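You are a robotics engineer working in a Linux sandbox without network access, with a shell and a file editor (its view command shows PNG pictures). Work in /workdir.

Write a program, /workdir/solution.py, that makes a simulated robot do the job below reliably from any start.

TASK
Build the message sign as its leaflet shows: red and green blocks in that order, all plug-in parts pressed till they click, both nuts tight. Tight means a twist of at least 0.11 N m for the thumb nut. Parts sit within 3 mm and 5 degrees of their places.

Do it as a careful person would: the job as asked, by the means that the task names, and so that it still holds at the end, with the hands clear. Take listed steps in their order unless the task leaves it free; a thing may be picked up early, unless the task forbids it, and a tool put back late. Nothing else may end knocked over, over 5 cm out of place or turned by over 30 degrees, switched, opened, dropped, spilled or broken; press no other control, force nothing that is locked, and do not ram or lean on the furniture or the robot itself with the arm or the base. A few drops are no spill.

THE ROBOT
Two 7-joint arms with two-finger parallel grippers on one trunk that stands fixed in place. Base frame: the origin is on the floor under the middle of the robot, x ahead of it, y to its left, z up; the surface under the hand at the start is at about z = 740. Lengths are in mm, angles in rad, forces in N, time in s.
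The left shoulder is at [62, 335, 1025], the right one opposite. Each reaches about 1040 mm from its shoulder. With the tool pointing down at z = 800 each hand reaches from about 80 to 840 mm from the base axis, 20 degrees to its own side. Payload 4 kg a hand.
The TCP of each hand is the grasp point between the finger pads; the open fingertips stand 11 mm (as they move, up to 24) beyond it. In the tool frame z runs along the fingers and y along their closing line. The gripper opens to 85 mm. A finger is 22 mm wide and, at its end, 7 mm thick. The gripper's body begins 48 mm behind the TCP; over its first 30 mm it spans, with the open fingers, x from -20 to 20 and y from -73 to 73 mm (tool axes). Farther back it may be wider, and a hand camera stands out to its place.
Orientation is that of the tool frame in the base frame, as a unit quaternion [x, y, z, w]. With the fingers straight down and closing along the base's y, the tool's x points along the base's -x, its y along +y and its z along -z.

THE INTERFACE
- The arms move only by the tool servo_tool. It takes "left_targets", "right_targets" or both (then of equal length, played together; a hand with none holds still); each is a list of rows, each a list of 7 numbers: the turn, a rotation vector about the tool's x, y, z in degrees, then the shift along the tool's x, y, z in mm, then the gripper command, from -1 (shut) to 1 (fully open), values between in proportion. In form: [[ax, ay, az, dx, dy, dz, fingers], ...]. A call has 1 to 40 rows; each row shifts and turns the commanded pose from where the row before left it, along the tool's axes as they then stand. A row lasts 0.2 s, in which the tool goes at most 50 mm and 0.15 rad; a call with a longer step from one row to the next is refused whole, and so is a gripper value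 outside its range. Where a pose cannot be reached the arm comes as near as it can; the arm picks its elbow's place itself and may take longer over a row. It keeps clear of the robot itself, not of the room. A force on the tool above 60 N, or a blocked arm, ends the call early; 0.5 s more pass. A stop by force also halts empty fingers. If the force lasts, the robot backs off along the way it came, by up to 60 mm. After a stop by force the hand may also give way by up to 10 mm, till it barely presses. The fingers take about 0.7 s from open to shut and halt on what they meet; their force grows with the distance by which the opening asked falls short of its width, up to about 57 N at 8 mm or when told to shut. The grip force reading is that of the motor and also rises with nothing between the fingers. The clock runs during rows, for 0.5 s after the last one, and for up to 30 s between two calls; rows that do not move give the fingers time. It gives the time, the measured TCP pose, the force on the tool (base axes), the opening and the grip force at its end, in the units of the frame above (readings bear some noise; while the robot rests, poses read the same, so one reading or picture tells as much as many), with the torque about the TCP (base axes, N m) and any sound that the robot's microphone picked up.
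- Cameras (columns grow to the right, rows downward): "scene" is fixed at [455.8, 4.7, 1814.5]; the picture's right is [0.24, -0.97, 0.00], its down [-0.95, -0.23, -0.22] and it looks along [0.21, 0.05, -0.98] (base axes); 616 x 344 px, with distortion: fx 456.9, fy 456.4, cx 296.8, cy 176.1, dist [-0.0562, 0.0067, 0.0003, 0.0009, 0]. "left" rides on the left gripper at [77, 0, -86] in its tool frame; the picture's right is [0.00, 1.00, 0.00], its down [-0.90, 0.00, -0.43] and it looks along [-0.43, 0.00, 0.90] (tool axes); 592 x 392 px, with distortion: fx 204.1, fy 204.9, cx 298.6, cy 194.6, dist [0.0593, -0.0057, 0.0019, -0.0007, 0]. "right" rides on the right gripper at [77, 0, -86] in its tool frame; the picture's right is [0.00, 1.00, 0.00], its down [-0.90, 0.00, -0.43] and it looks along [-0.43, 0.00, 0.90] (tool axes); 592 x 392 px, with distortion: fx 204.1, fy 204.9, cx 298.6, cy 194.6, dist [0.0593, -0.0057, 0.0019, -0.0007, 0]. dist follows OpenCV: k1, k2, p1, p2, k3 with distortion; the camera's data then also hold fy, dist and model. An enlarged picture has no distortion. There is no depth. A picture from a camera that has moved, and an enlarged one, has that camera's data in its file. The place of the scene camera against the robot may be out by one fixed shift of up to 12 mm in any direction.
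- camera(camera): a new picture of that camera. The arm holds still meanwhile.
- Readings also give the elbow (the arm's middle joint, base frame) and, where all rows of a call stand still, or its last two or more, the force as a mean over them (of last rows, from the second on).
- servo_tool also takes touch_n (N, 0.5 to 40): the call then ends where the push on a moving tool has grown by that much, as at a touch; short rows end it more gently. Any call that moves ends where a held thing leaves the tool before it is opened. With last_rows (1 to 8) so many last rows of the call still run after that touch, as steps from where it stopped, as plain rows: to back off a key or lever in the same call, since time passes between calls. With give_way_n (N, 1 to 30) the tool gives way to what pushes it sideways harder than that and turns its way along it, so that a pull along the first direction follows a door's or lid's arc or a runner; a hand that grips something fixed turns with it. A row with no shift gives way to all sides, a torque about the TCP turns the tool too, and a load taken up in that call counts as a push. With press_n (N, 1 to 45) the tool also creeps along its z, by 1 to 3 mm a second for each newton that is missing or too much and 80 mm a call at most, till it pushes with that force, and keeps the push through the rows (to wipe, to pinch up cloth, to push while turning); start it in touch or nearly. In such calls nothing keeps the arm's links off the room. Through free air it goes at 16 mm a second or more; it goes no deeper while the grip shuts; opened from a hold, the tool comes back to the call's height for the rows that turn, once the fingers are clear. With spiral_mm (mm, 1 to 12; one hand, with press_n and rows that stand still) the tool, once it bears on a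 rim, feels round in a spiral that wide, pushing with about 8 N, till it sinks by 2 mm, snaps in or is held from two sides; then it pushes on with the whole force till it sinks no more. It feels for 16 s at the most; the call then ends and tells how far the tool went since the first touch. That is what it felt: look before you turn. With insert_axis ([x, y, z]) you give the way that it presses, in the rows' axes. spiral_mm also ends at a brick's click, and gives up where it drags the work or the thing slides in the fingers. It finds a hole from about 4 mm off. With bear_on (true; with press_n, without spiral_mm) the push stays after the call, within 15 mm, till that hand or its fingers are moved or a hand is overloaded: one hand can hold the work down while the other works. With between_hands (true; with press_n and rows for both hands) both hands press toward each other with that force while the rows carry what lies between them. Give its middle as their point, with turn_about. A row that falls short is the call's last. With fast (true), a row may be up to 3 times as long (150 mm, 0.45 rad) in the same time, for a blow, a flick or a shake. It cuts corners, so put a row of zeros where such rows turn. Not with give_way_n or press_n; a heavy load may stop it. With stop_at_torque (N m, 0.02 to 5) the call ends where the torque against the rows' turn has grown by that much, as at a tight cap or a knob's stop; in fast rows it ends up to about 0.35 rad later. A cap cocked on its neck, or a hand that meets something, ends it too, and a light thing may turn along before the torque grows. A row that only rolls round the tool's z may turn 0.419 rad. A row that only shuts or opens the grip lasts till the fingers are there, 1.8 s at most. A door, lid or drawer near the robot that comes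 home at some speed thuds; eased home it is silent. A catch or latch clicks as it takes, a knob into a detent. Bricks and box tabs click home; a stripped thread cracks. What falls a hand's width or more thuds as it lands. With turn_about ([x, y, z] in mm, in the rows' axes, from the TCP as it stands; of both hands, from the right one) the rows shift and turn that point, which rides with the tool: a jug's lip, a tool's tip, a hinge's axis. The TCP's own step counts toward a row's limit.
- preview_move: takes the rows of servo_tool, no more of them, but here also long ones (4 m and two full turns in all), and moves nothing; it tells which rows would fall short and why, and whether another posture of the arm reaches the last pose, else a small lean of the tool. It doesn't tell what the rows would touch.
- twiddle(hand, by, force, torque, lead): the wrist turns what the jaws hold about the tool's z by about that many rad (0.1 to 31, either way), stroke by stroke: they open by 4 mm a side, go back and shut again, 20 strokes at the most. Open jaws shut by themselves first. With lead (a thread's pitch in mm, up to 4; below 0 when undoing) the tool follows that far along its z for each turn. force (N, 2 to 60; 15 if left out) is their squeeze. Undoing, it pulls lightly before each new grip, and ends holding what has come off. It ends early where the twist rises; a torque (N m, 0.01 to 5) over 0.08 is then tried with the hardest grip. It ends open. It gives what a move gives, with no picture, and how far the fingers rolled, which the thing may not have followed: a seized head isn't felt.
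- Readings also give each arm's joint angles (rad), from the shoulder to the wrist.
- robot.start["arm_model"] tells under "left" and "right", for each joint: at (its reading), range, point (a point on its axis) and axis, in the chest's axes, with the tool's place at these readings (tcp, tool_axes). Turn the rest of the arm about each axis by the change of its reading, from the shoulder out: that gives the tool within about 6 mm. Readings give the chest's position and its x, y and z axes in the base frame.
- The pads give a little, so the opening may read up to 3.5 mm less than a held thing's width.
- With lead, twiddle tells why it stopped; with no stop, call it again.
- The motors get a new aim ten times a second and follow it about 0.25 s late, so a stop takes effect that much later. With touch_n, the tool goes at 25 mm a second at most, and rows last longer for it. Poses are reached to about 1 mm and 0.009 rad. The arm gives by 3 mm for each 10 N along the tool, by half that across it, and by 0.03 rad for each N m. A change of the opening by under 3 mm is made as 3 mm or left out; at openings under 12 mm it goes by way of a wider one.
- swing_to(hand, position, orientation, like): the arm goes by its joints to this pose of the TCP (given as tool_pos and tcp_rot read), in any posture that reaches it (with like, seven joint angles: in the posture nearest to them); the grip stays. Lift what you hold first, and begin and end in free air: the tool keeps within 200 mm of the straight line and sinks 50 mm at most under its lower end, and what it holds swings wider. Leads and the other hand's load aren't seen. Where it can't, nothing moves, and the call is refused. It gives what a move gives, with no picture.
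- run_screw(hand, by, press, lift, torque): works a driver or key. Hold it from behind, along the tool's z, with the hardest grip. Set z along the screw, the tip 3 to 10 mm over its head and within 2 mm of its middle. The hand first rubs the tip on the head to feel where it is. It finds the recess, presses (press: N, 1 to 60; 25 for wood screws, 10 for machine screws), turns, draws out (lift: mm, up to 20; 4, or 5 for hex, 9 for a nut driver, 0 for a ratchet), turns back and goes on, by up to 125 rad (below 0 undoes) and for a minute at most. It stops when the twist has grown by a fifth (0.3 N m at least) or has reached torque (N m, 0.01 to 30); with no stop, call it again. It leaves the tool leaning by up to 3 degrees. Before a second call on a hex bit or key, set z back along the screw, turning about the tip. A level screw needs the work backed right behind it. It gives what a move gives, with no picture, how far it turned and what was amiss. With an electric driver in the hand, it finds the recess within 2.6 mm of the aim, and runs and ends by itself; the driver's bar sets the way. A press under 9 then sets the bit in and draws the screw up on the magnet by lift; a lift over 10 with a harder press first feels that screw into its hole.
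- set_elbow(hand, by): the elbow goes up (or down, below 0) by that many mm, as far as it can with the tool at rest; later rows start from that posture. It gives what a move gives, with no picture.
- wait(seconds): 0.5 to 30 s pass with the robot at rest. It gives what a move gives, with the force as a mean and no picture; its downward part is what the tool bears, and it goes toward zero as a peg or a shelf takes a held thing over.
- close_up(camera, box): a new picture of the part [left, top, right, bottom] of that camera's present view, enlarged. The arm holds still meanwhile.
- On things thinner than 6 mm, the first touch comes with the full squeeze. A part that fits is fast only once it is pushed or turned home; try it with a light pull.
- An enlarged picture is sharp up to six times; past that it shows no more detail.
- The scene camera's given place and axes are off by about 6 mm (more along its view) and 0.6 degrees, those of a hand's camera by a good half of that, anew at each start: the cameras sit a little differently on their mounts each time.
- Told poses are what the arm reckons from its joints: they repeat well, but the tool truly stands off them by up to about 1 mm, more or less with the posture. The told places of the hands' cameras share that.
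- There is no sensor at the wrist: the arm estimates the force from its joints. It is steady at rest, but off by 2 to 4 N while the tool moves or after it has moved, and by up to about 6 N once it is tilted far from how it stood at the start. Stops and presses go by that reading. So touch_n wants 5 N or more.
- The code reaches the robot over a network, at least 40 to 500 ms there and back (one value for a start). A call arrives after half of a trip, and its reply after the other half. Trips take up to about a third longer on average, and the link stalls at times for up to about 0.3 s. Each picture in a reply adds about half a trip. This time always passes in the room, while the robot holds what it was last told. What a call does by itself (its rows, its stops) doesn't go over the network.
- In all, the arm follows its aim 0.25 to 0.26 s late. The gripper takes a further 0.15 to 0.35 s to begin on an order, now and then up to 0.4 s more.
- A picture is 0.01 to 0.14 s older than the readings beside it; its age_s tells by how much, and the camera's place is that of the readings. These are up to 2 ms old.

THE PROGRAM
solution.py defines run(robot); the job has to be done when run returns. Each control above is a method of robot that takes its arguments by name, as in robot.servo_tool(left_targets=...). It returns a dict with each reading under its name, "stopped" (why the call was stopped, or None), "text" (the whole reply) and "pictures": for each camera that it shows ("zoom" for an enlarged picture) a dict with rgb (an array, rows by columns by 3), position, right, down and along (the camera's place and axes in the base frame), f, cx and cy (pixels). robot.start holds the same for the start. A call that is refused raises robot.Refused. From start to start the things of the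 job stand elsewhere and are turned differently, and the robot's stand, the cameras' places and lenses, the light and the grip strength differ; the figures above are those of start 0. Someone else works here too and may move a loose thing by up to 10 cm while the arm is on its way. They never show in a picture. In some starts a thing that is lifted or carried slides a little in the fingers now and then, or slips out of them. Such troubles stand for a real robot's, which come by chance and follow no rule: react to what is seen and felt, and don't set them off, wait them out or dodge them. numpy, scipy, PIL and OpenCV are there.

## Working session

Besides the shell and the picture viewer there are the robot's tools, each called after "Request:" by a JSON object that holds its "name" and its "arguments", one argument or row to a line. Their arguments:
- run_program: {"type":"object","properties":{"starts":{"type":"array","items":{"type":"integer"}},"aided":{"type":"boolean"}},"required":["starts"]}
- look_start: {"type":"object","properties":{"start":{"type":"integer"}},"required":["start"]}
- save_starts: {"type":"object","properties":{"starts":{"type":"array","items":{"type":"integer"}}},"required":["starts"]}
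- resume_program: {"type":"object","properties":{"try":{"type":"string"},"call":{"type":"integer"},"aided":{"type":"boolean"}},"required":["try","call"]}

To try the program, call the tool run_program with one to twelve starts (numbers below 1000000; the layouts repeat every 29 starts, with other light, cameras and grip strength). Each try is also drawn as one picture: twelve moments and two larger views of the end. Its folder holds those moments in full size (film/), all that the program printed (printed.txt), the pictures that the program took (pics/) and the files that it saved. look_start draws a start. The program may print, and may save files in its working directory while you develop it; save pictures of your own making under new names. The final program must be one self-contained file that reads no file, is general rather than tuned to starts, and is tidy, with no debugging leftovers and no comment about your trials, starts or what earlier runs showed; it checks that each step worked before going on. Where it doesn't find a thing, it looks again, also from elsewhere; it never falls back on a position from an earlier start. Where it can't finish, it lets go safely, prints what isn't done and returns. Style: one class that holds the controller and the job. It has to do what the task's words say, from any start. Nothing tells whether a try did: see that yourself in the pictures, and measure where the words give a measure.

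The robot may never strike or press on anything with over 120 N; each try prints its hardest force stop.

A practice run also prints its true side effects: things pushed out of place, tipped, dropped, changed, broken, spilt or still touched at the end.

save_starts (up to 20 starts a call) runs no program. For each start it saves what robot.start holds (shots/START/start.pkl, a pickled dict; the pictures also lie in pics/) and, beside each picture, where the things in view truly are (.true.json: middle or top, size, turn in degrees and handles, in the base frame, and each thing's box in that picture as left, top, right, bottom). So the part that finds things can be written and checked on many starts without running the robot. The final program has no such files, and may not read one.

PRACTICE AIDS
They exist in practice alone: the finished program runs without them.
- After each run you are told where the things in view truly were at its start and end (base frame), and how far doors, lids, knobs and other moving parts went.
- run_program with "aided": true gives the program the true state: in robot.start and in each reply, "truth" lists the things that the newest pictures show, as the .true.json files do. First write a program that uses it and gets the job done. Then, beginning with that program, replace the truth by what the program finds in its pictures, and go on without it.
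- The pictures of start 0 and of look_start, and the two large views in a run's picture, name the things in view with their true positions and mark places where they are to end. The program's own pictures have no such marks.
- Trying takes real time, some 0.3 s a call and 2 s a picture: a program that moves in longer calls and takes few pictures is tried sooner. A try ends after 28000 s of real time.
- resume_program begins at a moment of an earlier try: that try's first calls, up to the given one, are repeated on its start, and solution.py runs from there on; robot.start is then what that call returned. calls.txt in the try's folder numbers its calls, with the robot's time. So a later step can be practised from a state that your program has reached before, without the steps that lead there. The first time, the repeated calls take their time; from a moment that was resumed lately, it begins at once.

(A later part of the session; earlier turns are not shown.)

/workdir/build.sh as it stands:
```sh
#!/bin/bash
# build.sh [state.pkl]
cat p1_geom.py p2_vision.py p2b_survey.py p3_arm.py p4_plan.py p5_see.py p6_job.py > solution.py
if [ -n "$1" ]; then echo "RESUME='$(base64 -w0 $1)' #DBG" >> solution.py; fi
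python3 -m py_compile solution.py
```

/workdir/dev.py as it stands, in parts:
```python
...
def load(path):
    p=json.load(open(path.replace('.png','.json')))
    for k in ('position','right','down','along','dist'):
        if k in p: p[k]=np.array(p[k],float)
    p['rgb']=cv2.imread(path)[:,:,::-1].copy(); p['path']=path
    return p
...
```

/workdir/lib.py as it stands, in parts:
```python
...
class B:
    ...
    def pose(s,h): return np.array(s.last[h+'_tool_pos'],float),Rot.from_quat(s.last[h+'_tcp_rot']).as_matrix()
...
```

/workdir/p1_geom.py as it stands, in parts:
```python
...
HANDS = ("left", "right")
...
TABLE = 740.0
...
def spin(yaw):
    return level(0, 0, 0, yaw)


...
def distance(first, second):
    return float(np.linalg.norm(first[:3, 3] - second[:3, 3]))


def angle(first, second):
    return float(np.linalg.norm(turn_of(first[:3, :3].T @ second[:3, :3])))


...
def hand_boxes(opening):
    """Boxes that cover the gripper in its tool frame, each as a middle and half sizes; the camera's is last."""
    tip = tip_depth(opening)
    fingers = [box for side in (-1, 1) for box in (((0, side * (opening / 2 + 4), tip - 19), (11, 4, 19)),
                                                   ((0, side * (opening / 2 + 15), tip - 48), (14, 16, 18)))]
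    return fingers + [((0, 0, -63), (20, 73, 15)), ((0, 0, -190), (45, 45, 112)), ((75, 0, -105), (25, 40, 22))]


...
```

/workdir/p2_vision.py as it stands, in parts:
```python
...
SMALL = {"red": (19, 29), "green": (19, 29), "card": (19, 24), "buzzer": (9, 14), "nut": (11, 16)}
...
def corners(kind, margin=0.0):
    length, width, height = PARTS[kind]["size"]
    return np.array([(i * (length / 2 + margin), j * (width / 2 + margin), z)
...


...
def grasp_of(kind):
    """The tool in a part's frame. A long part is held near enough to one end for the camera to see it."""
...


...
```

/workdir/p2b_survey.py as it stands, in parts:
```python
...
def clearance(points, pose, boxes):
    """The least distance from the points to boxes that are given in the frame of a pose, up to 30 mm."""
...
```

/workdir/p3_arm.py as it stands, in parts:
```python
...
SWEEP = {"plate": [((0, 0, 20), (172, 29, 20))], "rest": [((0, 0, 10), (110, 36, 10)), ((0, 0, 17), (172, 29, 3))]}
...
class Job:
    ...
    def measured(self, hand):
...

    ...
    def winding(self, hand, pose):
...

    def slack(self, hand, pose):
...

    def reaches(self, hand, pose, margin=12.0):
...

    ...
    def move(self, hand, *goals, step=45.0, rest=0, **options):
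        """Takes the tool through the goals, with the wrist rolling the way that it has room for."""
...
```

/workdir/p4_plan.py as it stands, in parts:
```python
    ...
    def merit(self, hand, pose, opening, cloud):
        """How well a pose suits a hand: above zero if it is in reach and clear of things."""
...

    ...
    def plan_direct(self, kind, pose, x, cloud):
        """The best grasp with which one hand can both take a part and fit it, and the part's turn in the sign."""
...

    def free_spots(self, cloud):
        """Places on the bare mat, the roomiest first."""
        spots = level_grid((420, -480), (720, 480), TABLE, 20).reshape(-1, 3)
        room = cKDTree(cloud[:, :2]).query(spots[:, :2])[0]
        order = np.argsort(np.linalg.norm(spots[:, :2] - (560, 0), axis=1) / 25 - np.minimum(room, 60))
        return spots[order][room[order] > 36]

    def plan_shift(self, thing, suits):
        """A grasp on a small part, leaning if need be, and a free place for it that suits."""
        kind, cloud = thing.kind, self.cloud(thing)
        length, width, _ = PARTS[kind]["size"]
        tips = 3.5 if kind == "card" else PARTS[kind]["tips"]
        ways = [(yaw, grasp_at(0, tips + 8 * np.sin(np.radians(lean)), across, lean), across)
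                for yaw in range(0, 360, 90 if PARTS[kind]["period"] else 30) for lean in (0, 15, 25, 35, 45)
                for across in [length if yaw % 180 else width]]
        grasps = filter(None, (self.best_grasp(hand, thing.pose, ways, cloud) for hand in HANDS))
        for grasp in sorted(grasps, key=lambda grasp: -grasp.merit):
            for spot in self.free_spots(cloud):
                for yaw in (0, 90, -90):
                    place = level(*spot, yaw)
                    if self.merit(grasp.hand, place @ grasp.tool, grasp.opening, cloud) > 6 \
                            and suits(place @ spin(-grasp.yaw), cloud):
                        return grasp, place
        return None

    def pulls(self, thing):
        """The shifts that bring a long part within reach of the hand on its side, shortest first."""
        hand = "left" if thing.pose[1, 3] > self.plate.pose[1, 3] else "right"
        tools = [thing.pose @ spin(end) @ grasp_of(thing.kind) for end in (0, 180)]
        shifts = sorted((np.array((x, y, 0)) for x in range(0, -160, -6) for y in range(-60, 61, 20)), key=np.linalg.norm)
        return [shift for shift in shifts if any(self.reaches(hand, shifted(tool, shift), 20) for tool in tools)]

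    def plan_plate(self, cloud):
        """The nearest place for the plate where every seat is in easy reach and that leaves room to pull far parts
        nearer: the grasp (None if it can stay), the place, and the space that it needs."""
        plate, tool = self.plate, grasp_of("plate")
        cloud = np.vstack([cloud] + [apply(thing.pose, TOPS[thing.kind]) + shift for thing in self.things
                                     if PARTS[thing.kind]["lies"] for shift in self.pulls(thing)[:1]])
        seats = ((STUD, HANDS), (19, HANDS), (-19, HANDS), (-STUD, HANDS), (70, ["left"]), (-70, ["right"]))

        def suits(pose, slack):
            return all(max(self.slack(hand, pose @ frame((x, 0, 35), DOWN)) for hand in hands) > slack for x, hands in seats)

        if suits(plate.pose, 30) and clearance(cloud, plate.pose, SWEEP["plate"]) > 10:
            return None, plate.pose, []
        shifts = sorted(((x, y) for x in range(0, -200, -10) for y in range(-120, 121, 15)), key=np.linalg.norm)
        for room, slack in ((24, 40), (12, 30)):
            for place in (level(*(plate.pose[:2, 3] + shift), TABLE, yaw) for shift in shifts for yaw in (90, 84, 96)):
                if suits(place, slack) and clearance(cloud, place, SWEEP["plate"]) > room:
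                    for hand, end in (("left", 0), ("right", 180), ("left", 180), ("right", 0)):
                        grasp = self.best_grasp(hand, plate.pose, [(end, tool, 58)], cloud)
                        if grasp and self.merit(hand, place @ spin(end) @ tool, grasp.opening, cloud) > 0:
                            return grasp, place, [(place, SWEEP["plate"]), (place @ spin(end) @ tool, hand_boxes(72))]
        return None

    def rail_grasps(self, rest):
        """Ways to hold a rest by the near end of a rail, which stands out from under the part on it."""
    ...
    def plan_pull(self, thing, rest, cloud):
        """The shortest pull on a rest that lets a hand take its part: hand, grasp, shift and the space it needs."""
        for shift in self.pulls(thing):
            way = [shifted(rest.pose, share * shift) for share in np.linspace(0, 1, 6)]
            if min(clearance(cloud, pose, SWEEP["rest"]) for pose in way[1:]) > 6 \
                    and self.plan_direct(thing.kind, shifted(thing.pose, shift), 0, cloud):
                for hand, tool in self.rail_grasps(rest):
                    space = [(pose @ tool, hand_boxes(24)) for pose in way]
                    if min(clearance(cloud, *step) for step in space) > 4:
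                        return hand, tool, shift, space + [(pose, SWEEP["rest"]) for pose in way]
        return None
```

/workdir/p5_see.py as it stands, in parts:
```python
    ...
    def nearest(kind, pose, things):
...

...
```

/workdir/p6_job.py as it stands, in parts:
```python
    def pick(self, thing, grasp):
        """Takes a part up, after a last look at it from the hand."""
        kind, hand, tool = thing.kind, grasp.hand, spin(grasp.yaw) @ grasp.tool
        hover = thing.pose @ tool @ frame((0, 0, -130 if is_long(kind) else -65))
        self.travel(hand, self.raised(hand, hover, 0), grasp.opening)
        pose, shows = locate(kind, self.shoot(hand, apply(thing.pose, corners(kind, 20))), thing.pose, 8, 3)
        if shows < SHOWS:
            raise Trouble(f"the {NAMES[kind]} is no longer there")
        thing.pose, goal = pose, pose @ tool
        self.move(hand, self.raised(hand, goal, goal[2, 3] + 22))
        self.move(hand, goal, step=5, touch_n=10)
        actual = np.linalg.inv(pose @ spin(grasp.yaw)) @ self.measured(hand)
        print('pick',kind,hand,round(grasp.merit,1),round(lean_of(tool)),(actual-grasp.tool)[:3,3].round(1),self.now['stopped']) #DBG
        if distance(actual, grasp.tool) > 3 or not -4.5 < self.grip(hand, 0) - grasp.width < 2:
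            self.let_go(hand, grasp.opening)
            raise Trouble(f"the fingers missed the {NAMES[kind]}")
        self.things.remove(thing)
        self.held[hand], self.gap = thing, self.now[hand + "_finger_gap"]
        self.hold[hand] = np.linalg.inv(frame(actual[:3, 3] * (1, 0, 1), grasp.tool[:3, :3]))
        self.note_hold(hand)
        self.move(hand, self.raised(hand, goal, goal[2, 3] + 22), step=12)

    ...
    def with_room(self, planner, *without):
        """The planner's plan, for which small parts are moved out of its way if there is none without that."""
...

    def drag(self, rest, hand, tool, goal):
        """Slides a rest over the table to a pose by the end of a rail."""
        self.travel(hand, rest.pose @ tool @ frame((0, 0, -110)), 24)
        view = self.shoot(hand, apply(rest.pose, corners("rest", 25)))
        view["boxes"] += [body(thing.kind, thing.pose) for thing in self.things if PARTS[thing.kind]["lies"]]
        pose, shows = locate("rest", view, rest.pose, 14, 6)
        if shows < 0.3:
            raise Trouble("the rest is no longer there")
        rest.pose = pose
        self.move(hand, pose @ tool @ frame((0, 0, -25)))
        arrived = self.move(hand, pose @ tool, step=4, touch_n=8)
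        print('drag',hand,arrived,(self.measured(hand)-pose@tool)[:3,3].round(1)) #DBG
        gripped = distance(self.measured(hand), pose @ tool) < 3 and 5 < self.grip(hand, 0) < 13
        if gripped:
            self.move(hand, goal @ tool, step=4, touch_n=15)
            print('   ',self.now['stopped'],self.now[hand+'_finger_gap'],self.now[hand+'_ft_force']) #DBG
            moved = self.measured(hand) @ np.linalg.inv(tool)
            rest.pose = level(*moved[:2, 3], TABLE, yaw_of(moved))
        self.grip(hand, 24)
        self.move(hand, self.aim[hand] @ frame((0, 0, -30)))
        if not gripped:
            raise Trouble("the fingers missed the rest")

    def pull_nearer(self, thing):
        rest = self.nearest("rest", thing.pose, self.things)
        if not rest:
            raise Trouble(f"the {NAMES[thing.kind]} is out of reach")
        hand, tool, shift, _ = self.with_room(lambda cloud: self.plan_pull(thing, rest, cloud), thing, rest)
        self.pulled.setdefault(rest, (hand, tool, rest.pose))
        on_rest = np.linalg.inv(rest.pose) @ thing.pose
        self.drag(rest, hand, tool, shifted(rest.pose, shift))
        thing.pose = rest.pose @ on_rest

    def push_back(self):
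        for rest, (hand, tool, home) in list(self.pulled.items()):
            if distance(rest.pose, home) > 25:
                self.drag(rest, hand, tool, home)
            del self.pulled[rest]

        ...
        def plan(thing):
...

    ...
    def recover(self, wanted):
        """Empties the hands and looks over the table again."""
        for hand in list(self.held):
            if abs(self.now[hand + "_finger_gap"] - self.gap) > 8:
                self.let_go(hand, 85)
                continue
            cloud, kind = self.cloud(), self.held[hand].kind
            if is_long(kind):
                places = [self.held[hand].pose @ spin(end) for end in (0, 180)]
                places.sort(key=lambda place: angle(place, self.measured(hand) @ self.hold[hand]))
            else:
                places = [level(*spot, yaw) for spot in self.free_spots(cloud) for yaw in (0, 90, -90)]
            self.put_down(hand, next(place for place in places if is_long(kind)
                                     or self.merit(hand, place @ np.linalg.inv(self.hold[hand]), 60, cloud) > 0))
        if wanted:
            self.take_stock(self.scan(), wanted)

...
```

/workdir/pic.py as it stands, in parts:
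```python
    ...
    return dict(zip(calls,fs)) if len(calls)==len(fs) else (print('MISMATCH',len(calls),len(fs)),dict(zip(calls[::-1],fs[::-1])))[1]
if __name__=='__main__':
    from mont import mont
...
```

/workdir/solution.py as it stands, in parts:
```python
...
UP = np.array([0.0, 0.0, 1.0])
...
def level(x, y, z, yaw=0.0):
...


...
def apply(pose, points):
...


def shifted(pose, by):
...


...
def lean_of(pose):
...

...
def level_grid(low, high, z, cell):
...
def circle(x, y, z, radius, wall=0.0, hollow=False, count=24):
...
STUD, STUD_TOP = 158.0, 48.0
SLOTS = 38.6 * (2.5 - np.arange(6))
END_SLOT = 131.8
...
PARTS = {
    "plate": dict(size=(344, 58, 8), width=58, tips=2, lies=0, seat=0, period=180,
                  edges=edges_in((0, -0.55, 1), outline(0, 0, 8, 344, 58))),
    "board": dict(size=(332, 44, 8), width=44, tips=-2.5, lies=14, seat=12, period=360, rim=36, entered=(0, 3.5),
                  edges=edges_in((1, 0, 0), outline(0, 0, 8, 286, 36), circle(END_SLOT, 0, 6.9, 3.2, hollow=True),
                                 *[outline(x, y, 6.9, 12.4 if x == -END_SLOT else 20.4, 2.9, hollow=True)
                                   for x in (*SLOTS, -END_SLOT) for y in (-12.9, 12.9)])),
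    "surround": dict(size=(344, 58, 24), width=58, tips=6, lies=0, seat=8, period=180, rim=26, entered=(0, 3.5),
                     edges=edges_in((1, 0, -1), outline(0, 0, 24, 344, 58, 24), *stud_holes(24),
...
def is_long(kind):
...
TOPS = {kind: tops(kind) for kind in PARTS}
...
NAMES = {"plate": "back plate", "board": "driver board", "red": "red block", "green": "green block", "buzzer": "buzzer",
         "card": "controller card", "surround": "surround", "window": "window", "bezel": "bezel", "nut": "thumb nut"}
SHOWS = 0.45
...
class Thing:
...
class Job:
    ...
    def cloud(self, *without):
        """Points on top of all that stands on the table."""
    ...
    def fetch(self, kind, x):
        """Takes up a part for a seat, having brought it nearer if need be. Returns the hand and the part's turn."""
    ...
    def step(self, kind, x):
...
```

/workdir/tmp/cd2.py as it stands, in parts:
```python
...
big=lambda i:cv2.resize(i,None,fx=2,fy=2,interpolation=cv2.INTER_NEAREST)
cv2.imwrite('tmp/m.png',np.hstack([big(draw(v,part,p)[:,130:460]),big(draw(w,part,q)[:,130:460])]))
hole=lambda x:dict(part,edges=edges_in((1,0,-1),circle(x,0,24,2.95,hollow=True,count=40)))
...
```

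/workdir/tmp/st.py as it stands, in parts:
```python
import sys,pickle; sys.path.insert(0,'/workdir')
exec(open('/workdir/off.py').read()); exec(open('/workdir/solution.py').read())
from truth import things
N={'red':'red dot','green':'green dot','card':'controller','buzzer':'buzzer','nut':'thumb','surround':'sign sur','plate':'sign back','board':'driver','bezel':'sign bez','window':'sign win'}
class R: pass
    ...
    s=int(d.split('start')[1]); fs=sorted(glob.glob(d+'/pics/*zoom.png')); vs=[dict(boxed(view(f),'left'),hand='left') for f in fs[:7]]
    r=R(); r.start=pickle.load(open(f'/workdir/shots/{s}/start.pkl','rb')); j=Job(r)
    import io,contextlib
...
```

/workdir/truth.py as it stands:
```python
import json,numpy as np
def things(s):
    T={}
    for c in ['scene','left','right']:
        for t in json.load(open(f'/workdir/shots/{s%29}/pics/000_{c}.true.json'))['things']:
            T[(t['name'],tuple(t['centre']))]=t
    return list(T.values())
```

View /workdir/shots/10/pics/000_scene.png

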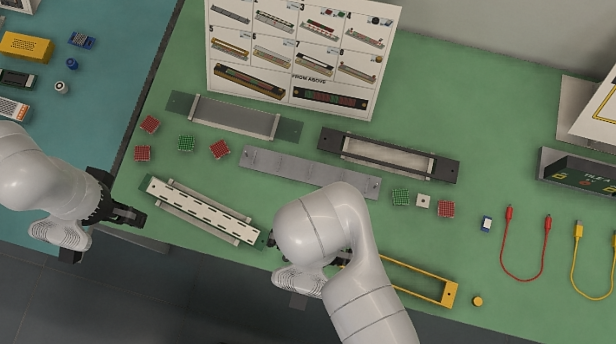

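```bash
cd /workdir && cat > tmp/plan.py <<'EOF'
import sys,pickle,time; sys.path.insert(0,'/workdir')
exec(open('/workdir/solution.py').read())
from truth import things
np.set_printoptions(suppress=True,precision=0,linewidth=170)
N={'red':'red dot','green':'green dot','card':'controller','buzzer':'buzzer','nut':'thumb','surround':'sign sur','plate':'sign back','board':'driver','bezel':'sign bez','window':'sign win'}
class R: pass
class Dry(Job):
    def inspect(s,t): pass
    def pick(s,t,g):
        s.things.remove(t); s.held[g.hand]=t
        if g.merit<3: s.out.append(f'{t.kind}~{g.merit:.1f}')
    def put_down(s,h,p):
        t=s.held.pop(h); s.out.append(f'[{t.kind}{t.pose[:2,3]}>{p[:2,3]}]' if t.kind=='plate' else f'[{t.kind}]'); t.pose=p; s.things.append(t)
    def drag(s,rest,hand,tool,goal): s.out.append(f'drag{(goal-rest.pose)[:2,3]}L{lean_of(tool):.0f}'); rest.pose=goal
    def install(s,k,x): h,_=s.fetch(k,x); s.held.pop(h)
def make(s,noise=0):
    rng=np.random.default_rng(noise)
    r=R(); r.start=pickle.load(open(f'/workdir/shots/{s}/start.pkl','rb')); j=Dry(r); j.out=[]
    unk=[np.zeros((0,3))]
    for t in things(s):
        k=next((k for k,v in N.items() if t['name'].startswith(v) and 'holder' not in t['name']),None)
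        if 'holder' in t['name']: unk.append(apply(level(*t['centre'][:2],736,0),TOPS['red']*[.9,.9,1]))
        if not k: continue
        th=Thing(k,level(*(t['centre'][:2]+rng.normal(0,1.5,2)*bool(noise)),740+PARTS[k]['lies'],t['yaw']+180*is_long(k)*(t['yaw']<0))); j.things.append(th)
        if PARTS[k]['lies']: j.things.append(Thing('rest',shifted(th.pose,-14*UP)))
    edge=min(t.pose[0,3] for t in j.things)-35
    unk.append(level_grid((300,-700),(edge,600),735,8).reshape(-1,3)); j.unknown=np.vstack(unk)
    j.plate=next(t for t in j.things if t.kind=='plate'); return j
STEPS=[('plate',0),('board',0),*zip(['green','red','red','green','red','red'],SLOTS),('buzzer',END_SLOT),('card',-END_SLOT),('surround',0),('window',0),('bezel',0),('nut',STUD),('nut',-STUD)]
def draw(j,name):
    im=np.full((700,1300,3),255,np.uint8)
    for x,y,z in j.cloud():
        cv2.circle(im,(int(620-y),int(1050-x)),1,(0,0,0) if z>741 else (200,200,200),-1)
    cv2.imwrite(name,im)
if __name__=='__main__':
  for s in map(int,sys.argv[1:]) if sys.argv[1:] else range(29):
    j=make(s); t0=time.time()
    try:
        for k,x in STEPS: j.step(k,x)
    except Trouble as e: j.out.append(f'FAIL {k}: {e}')
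    print(s,' '.join(j.out),round(time.time()-t0),flush=True)
EOF
(python3 tmp/plan.py $(seq 0 14) > tmp/o1.txt 2>&1 & python3 tmp/plan.py $(seq 15 28) > tmp/o2.txt 2>&1; wait); cat tmp/o1.txt tmp/o2.txt
```

```text
0 [red] [red] drag[-24.   0.]L15 drag[-18.   0.]L15 [nut] 9
1 [nut] 9
2 [red] [buzzer] 8
3 [red] [nut] [nut] 13
4 [red] [red] drag[-36.  20.]L15 drag[ 36. -20.]L15 6
5 [buzzer] 7
6 [red] 5
7 [green] [buzzer] drag[-30.   0.]L15 drag[30.  0.]L15 [nut] 13
8 [red] [red] drag[-36.  20.]L15 drag[ 36. -20.]L15 [nut] 8
9 [red] [red] [nut] 8
10 FAIL plate: there is no room to work 3
11 [red] 6
12 [green] [buzzer] [card] drag[-60.   0.]L15 drag[60.  0.]L15 drag[-18. -40.]L15 drag[18. 40.]L15 [nut] 12
13  6
14 drag[-30.   0.]L15 drag[30.  0.]L15 drag[-12.   0.]L15 [nut] 10
15 FAIL plate: there is no room to work 4
16 [red] 7
17 [green] [buzzer] 6
18 [nut] 7
19 [red] 12
20 [card] 6
21 [plate[697. -49.]>[677. -49.]] [red] [red] drag[-54.   0.]L15 drag[54.  0.]L15 FAIL bezel: there is no room to work 6
22 FAIL plate: there is no room to work 5
23 [red] drag[-36.  20.]L15 drag[ 36. -20.]L15 [nut] 11
24 [buzzer] [card] drag[-36.   0.]L15 drag[36.  0.]L15 13
25 [red] [red] [red] [card] drag[-18.   0.]L15 [nut] 11
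26 [plate[705.  19.]>[665.  94.]] [green] [buzzer] drag[-78.   0.]L15 drag[78.  0.]L15 drag[-84. -20.]L15 drag[84. 20.]L15 [nut] 13
27 [plate[667.  99.]>[667.  84.]] [green] [buzzer] drag[-54.   0.]L15 drag[54.  0.]L15 [nut] [nut] 13
28 FAIL plate: there is no room to work 4
```

```bash
cd /workdir && cat > tmp/a.py <<'EOF'
__name__='x'
exec(open('/workdir/tmp/plan.py').read())
ims=[]
for s in (10,15,21,22,26,28):
    j=make(s); im=np.full((640,1200,3),255,np.uint8)
    P=lambda p:(int(560-p[1]),int(1020-p[0]))
    for x in range(400,1001,100): cv2.line(im,P((x,560)),P((x,-640)),(220,220,220)); cv2.putText(im,str(x),P((x,555)),0,.6,(0,0,0))
    for y in range(-600,501,100): cv2.line(im,P((380,y)),P((1020,y)),(220,220,220)); cv2.putText(im,str(y),P((390,y)),0,.6,(0,0,0))
    for h in HANDS: cv2.circle(im,P(j.shoulder[h]),int(np.sqrt((j.arm_length-20)**2-50**2)),(0,0,255),2)
    for t in j.things:
        c=apply(t.pose,corners(t.kind)[[0,2,6,4]]); cv2.polylines(im,[np.array([P(p) for p in c])],True,(0,0,0),2)
        if t.kind!='rest': cv2.putText(im,t.kind[:5],P(t.pose[:2,3]),0,.7,(200,0,0),2)
    for p in j.unknown[j.unknown[:,2]>740]: cv2.circle(im,P(p),2,(0,150,0),-1)
    cv2.putText(im,str(s),(1100,50),0,1.5,(0,0,0),2)
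    ims.append(cv2.resize(im,None,fx=.6,fy=.6,interpolation=cv2.INTER_AREA))
cv2.imwrite('tmp/m.png',np.vstack([np.hstack(ims[i:i+2]) for i in (0,2,4)]))
EOF
python3 tmp/a.py
```

```text
(no output)
```

View /workdir/tmp/m.png

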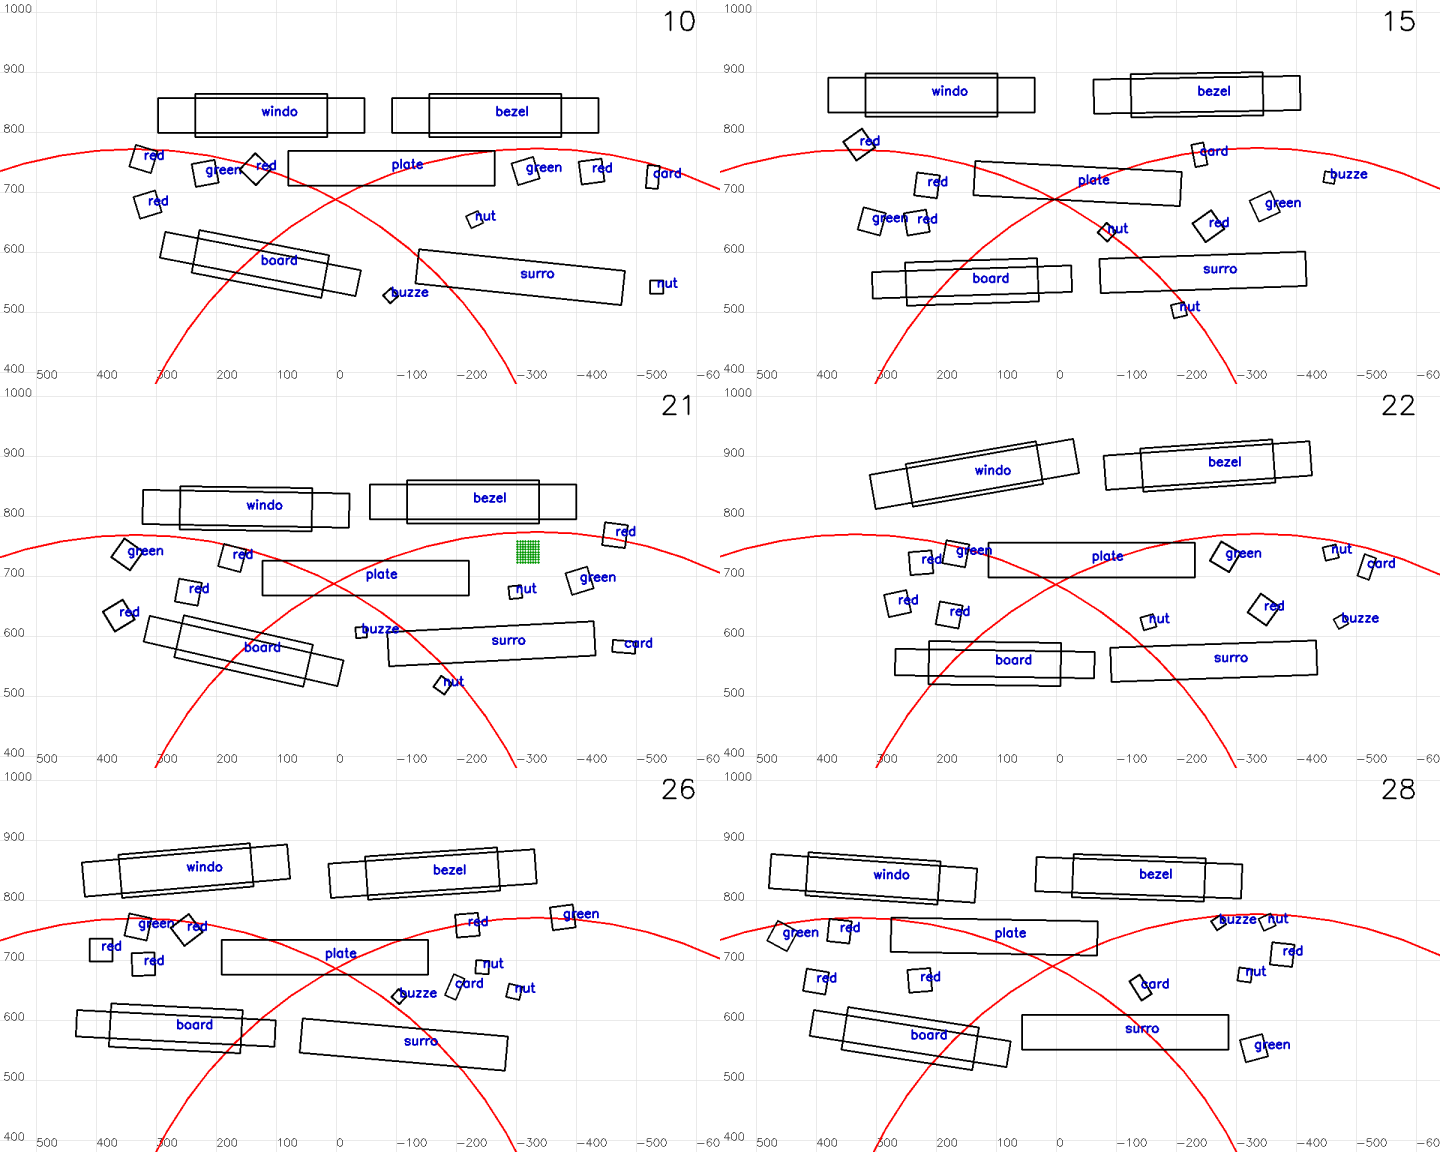

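```bash
cd /workdir && cat > tmp/a.py <<'EOF'
__name__='x'
exec(open('/workdir/tmp/plan.py').read())
for s in (10,15,22,28):
    j=make(s); small=[t for t in j.things if t.kind in SMALL]; cloud=j.cloud(j.plate,*small)
    print(s,[(t.kind,j.pulls(t)[:1]) for t in j.things if PARTS[t.kind]['lies']])
    c2=np.vstack([cloud] + [apply(thing.pose, TOPS[thing.kind]) + shift for thing in j.things if PARTS[thing.kind]["lies"] for shift in j.pulls(thing)[:1]])
    for hand, end in (("left", 0), ("right", 180)):
        T=j.plate.pose@spin(end)@grasp_of('plate'); print(hand,j.slack(hand,T),j.winding(hand,T),clearance(cloud,T,hand_boxes(66)),clearance(c2,T,hand_boxes(66)))
EOF
python3 tmp/a.py
```

```text
10 [('board', [array([0, 0, 0])]), ('window', [array([-72,   0,   0])]), ('bezel', [array([-60,   0,   0])])]
left -35.343172264867235 -117.67111280761918 16.89979206949763 -2.3333333333332575
right 31.935490232399957 104.30555184662194 11.0 -3.3333333333332575
15 [('board', [array([0, 0, 0])]), ('window', [array([-96,   0,   0])]), ('bezel', [array([-96,   0,   0])])]
left 8.278790131865662 -111.4781894048823 30.0 -2.4928718782150554
right 44.0897152218904 112.44792503086995 30.0 -2.3370298705091272
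22 [('board', [array([0, 0, 0])]), ('window', [array([-102,    0,    0])]), ('bezel', [array([-120,    0,    0])])]
left -10.306344039087548 -115.76956673634362 30.0 -3.4550008679476605
right 33.51484639597538 107.10994839606025 30.0 -3.225051683480615
28 [('board', [array([0, 0, 0])]), ('window', [array([-66,  20,   0])]), ('bezel', [array([-72,   0,   0])])]
left 31.64408298810622 -102.3021877491359 15.817508423818326 -2.791338613807511
right -34.3674417791201 119.5684728378697 19.091339427077312 -3.0505279728396317
```

```bash
cd /workdir && cat > ed.py <<'EOF'
def sub(f,a,b):
    s=open(f).read(); assert s.count(a)==1,(f,a,s.count(a)); open(f,'w').write(s.replace(a,b))
EOF
python3 - <<'EOF'
from ed import sub
sub('p4_plan.py','''        cloud = np.vstack([cloud] + [apply(thing.pose, TOPS[thing.kind]) + shift for thing in self.things
                                     if PARTS[thing.kind]["lies"] for shift in self.pulls(thing)[:1]])
''','''        later = np.vstack([cloud] + [apply(thing.pose, TOPS[thing.kind]) + shift for thing in self.things
                                     if PARTS[thing.kind]["lies"] for shift in self.pulls(thing)[:1]])
''')
sub('p4_plan.py','clearance(cloud, plate.pose, SWEEP["plate"]) > 10','clearance(later, plate.pose, SWEEP["plate"]) > 10')
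sub('p4_plan.py','clearance(cloud, place, SWEEP["plate"]) > room','clearance(later, place, SWEEP["plate"]) > room')
sub('p4_plan.py','for y in range(-60, 61, 20)), key','for y in range(-80, 81, 20)), key')
sub('p4_plan.py','''        """The shortest pull on a rest that lets a hand take its part: hand, grasp, shift and the space it needs."""
        for shift in self.pulls(thing):
            way = [shifted(rest.pose, share * shift) for share in np.linspace(0, 1, 6)]
''','''        """The shortest pull on a rest, first aside and then nearer, that lets a hand take its part: the hand, its
        grasp, the corners of the way and the space that it needs."""
        for shift in self.pulls(thing):
            path = [rest.pose, shifted(rest.pose, shift * (0, 1, 0)), shifted(rest.pose, shift)]
            way = [first + share * (second - first) for first, second in zip(path, path[1:])
                   for share in (0.25, 0.5, 0.75, 1) if distance(first, second)]
''')
sub('p4_plan.py','''            if min(clearance(cloud, pose, SWEEP["rest"]) for pose in way[1:]) > 6 \\''','''            if all(clearance(cloud, pose, SWEEP["rest"]) > 6 for pose in way) \\''')
sub('p4_plan.py','''                    space = [(pose @ tool, hand_boxes(24)) for pose in way]
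                    if min(clearance(cloud, *step) for step in space) > 4:
                        return hand, tool, shift, space''','''                    space = [(pose @ tool, hand_boxes(24)) for pose in (rest.pose, *way)]
                    if all(clearance(cloud, *step) > 4 and self.reaches(hand, step[0]) for step in space):
                        return hand, tool, path, space''')
sub('p6_job.py','''    def drag(self, rest, hand, tool, goal):
        """Slides a rest over the table to a pose by the end of a rail."""''','''    def drag(self, rest, hand, tool, path):
        """Slides a rest over the table through some poses by the end of a rail."""''')
sub('p6_job.py','''self.move(hand, goal @ tool, step=4, touch_n=15)''','''self.move(hand, *(corner @ tool for corner in path), step=4, touch_n=15)''')
sub('p6_job.py','''        hand, tool, shift, _ = self.with_room(lambda cloud: self.plan_pull(thing, rest, cloud), thing, rest)
        self.pulled.setdefault(rest, (hand, tool, rest.pose))
''','''        hand, tool, path, _ = self.with_room(lambda cloud: self.plan_pull(thing, rest, cloud), thing, rest)
        self.pulled.setdefault(rest, (hand, tool, path[1::-1]))
''')
sub('p6_job.py','self.drag(rest, hand, tool, shifted(rest.pose, shift))','self.drag(rest, hand, tool, path[1:])')
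sub('p6_job.py','''        for rest, (hand, tool, home) in list(self.pulled.items()):
            if distance(rest.pose, home) > 25:
                self.drag(rest, hand, tool, home)
''','''        for rest, (hand, tool, path) in list(self.pulled.items()):
            if distance(rest.pose, path[-1]) > 25:
                self.drag(rest, hand, tool, path)
''')
sub('tmp/plan.py',"def drag(s,rest,hand,tool,goal): s.out","def drag(s,rest,hand,tool,path): goal=path[-1]; s.out")
EOF
./build.sh; (python3 tmp/plan.py $(seq 0 14) > tmp/o1.txt 2>&1 & python3 tmp/plan.py $(seq 15 28) > tmp/o2.txt 2>&1; wait); cat tmp/o1.txt tmp/o2.txt | grep -E "drag|plate|FAIL|Error"
```

```text
0 [red] [red] drag[-24.   0.]L15 drag[-18.   0.]L15 [nut] 11
4 [red] [red] drag[-36.  20.]L15 drag[ 36. -20.]L15 8
7 [green] [buzzer] drag[-30.   0.]L15 drag[30.  0.]L15 [nut] 14
8 [red] [red] drag[-36.  20.]L15 drag[ 36. -20.]L15 [nut] 11
10 [plate[740. -92.]>[680. -32.]] [red] drag[-72.   0.]L15 drag[72.  0.]L15 drag[-60. -60.]L15 drag[60. 60.]L15 [nut] 10
12 [green] [buzzer] [card] drag[-60.   0.]L15 drag[60.  0.]L15 drag[-18. -40.]L15 drag[18. 40.]L15 [nut] 13
14 drag[-30.   0.]L15 drag[30.  0.]L15 drag[-12.   0.]L15 [nut] 8
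15 [nut] [plate[714. -36.]>[674. -36.]] [red] [red] [buzzer] drag[-96.   0.]L15 drag[96.  0.]L15 drag[-96.   0.]L15 drag[96.  0.]L15 12
21 [plate[697. -49.]>[677. -49.]] [red] [red] drag[-54.   0.]L15 drag[54.  0.]L15 FAIL bezel: there is no room to work 7
22 [plate[727. -59.]>[667. -44.]] [red] FAIL buzzer: the buzzer cannot be taken where it lies 7
23 [red] drag[-36.  20.]L15 drag[ 36. -20.]L15 [nut] 12
24 [buzzer] [card] drag[-36.   0.]L15 drag[36.  0.]L15 14
25 [red] [red] [red] [card] drag[-18.   0.]L15 [nut] 11
26 [plate[705.  19.]>[665.  94.]] [green] [buzzer] drag[-78.   0.]L15 drag[78.  0.]L15 drag[-84. -20.]L15 drag[84. 20.]L15 [nut] 14
27 [plate[667.  99.]>[667.  84.]] [green] [buzzer] drag[-54.   0.]L15 drag[54.  0.]L15 [nut] [nut] 15
28 [red] [plate[739. 103.]>[669.  58.]] FAIL red: the red block cannot be taken where it lies 4
```

```bash
cd /workdir && python3 - <<'EOF'
from ed import sub
sub('p4_plan.py','''    def free_spots(self, cloud):
        """Places on the bare mat, the roomiest first."""
        spots = level_grid((420, -480), (720, 480), TABLE, 20).reshape(-1, 3)
        room = cKDTree(cloud[:, :2]).query(spots[:, :2])[0]
        order = np.argsort(np.linalg.norm(spots[:, :2] - (560, 0), axis=1) / 25 - np.minimum(room, 60))
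        return spots[order][room[order] > 36]
''','''    def free_places(self, kind, grasp, cloud):
        """Places on the bare mat where a hand can set a small part down, the roomiest first."""
        spots = level_grid((420, -480), (720, 480), TABLE, 12).reshape(-1, 3)
        room = cKDTree(cloud[:, :2]).query(spots[:, :2])[0] - PARTS[kind]["size"][1] / 2
        order = np.argsort(np.linalg.norm(spots[:, :2] - (560, 0), axis=1) / 25 - np.minimum(room, 40))
        for spot, yaw in product(spots[order][room[order] > 10], (0, 90, -90)):
            if self.merit(grasp.hand, level(*spot, yaw) @ grasp.tool, grasp.opening, cloud) > 5:
                yield level(*spot, yaw)
''')
sub('p4_plan.py','''            for spot in self.free_spots(cloud):
                for yaw in (0, 90, -90):
                    place = level(*spot, yaw)
                    if self.merit(grasp.hand, place @ grasp.tool, grasp.opening, cloud) > 6 \\
                            and suits(place @ spin(-grasp.yaw), cloud):
                        return grasp, place
''','''            for place in self.free_places(kind, grasp, cloud):
                if suits(place @ spin(-grasp.yaw), cloud):
                    return grasp, place
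''')
EOF
./build.sh; python3 tmp/plan.py 22 28
cat > tmp/a.py <<'EOF'
__name__='x'
exec(open('/workdir/tmp/plan.py').read())
j=make(21)
for k,x in STEPS[:-3]: j.step(k,x)
j.push_back()
t=next(t for t in j.things if t.kind=='bezel'); rest=j.nearest('rest',t.pose,j.things); cloud=j.cloud(t,rest,*[q for q in j.things if q.kind=='nut'])
print(j.unknown[j.unknown[:,2]>740].min(0),j.unknown[j.unknown[:,2]>740].max(0))
for sh in j.pulls(t):
  if sh[1]>=40 and sh[0]>-90:
    p=shifted(rest.pose,sh); print(sh,round(clearance(cloud,p,SWEEP['rest'])),bool(j.plan_direct('bezel',shifted(t.pose,sh),0,cloud)),[(h,round(lean_of(T)),round(clearance(cloud,rest.pose@T,hand_boxes(24))),round(clearance(cloud,p@T,hand_boxes(24)))) for h,T in j.rail_grasps(rest)])
EOF
python3 tmp/a.py
```

```text
22 [plate[727. -59.]>[667. -44.]] [red] [buzzer] drag[-102.    0.]L15 drag[102.   0.]L15 drag[-120.    0.]L15 drag[120.   0.]L15 [nut] 13
28 [red] [plate[739. 103.]>[669.  58.]] [red] [buzzer] drag[-66.  20.]L15 drag[ 66. -20.]L15 drag[-72.   0.]L15 drag[72.  0.]L15 [nut] 16
[ 723. -337.  750.] [ 757. -303.  750.]
[-60  40   0] 4 True [('right', 15, 14, -2), ('right', 15, 30, -4), ('right', 22, 14, -2), ('right', 22, 30, -4), ('right', 30, 13, -2), ('right', 30, 30, -6)]
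[-66  40   0] 4 True [('right', 15, 14, -2), ('right', 15, 30, -4), ('right', 22, 14, -2), ('right', 22, 30, -4), ('right', 30, 13, -1), ('right', 30, 30, -6)]
[-72  40   0] 4 True [('right', 15, 14, 0), ('right', 15, 30, -4), ('right', 22, 14, 0), ('right', 22, 30, -5), ('right', 30, 13, 2), ('right', 30, 30, -5)]
[-60  60   0] 4 True [('right', 15, 14, 9), ('right', 15, 30, -4), ('right', 22, 14, 9), ('right', 22, 30, -4), ('right', 30, 13, 9), ('right', 30, 30, -6)]
[-78  40   0] 4 True [('right', 15, 14, 6), ('right', 15, 30, -3), ('right', 22, 14, 5), ('right', 22, 30, -5), ('right', 30, 13, 6), ('right', 30, 30, -5)]
[-66  60   0] 4 True [('right', 15, 14, 9), ('right', 15, 30, -4), ('right', 22, 14, 9), ('right', 22, 30, -4), ('right', 30, 13, 9), ('right', 30, 30, -6)]
[-84  40   0] -2 True [('right', 15, 14, 12), ('right', 15, 30, -4), ('right', 22, 14, 11), ('right', 22, 30, -4), ('right', 30, 13, 12), ('right', 30, 30, -6)]
[-72  60   0] 4 True [('right', 15, 14, 9), ('right', 15, 30, -4), ('right', 22, 14, 9), ('right', 22, 30, -5), ('right', 30, 13, 9), ('right', 30, 30, -5)]
[-78  60   0] 4 True [('right', 15, 14, 9), ('right', 15, 30, -4), ('right', 22, 14, 9), ('right', 22, 30, -5), ('right', 30, 13, 9), ('right', 30, 30, -5)]
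[-84  60   0] -2 True [('right', 15, 14, 9), ('right', 15, 30, -4), ('right', 22, 14, 9), ('right', 22, 30, -4), ('right', 30, 13, 9), ('right', 30, 30, -6)]
[-66  80   0] 4 True [('right', 15, 14, -4), ('right', 15, 30, -4), ('right', 22, 14, -4), ('right', 22, 30, -4), ('right', 30, 13, -6), ('right', 30, 30, -6)]
[-72  80   0] 4 True [('right', 15, 14, -4), ('right', 15, 30, -4), ('right', 22, 14, -5), ('right', 22, 30, -5), ('right', 30, 13, -5), ('right', 30, 30, -5)]
[-78  80   0] 4 False [('right', 15, 14, -3), ('right', 15, 30, -4), ('right', 22, 14, -5), ('right', 22, 30, -5), ('right', 30, 13, -5), ('right', 30, 30, -5)]
[-84  80   0] -2 False [('right', 15, 14, -4), ('right', 15, 30, -4), ('right', 22, 14, -4), ('right', 22, 30, -4), ('right', 30, 13, -6), ('right', 30, 30, -6)]
```

```bash
cd /workdir && python3 - <<'EOF'
from ed import sub
sub('p4_plan.py','''        for shift in self.pulls(thing):
            path''','''        for room, shift in product((6, 3), self.pulls(thing)):
            path''')
sub('p4_plan.py','SWEEP["rest"]) > 6 for pose in way)','SWEEP["rest"]) > room for pose in way)')
sub('p6_job.py','''            cloud, kind = self.cloud(), self.held[hand].kind
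            if is_long(kind):
                places = [self.held[hand].pose @ spin(end) for end in (0, 180)]
                places.sort(key=lambda place: angle(place, self.measured(hand) @ self.hold[hand]))
            else:
                places = [level(*spot, yaw) for spot in self.free_spots(cloud) for yaw in (0, 90, -90)]
            self.put_down(hand, next(place for place in places if is_long(kind)
                                     or self.merit(hand, place @ np.linalg.inv(self.hold[hand]), 60, cloud) > 0))
''','''            thing, grasp = self.held[hand], self.grasp
            home = thing.pose @ spin(grasp.yaw)
            self.put_down(hand, home)
''')
sub('p6_job.py','''        self.held[hand], self.gap = thing, self.now[hand + "_finger_gap"]
''','''        self.held[hand], self.grasp, self.gap = thing, grasp, self.now[hand + "_finger_gap"]
''')
EOF
./build.sh; python3 tmp/plan.py 21
```

```text
21 [plate[697. -49.]>[677. -49.]] [red] [red] drag[-54.   0.]L15 drag[54.  0.]L15 drag[-60.  60.]L15 drag[ 60. -60.]L15 10
```

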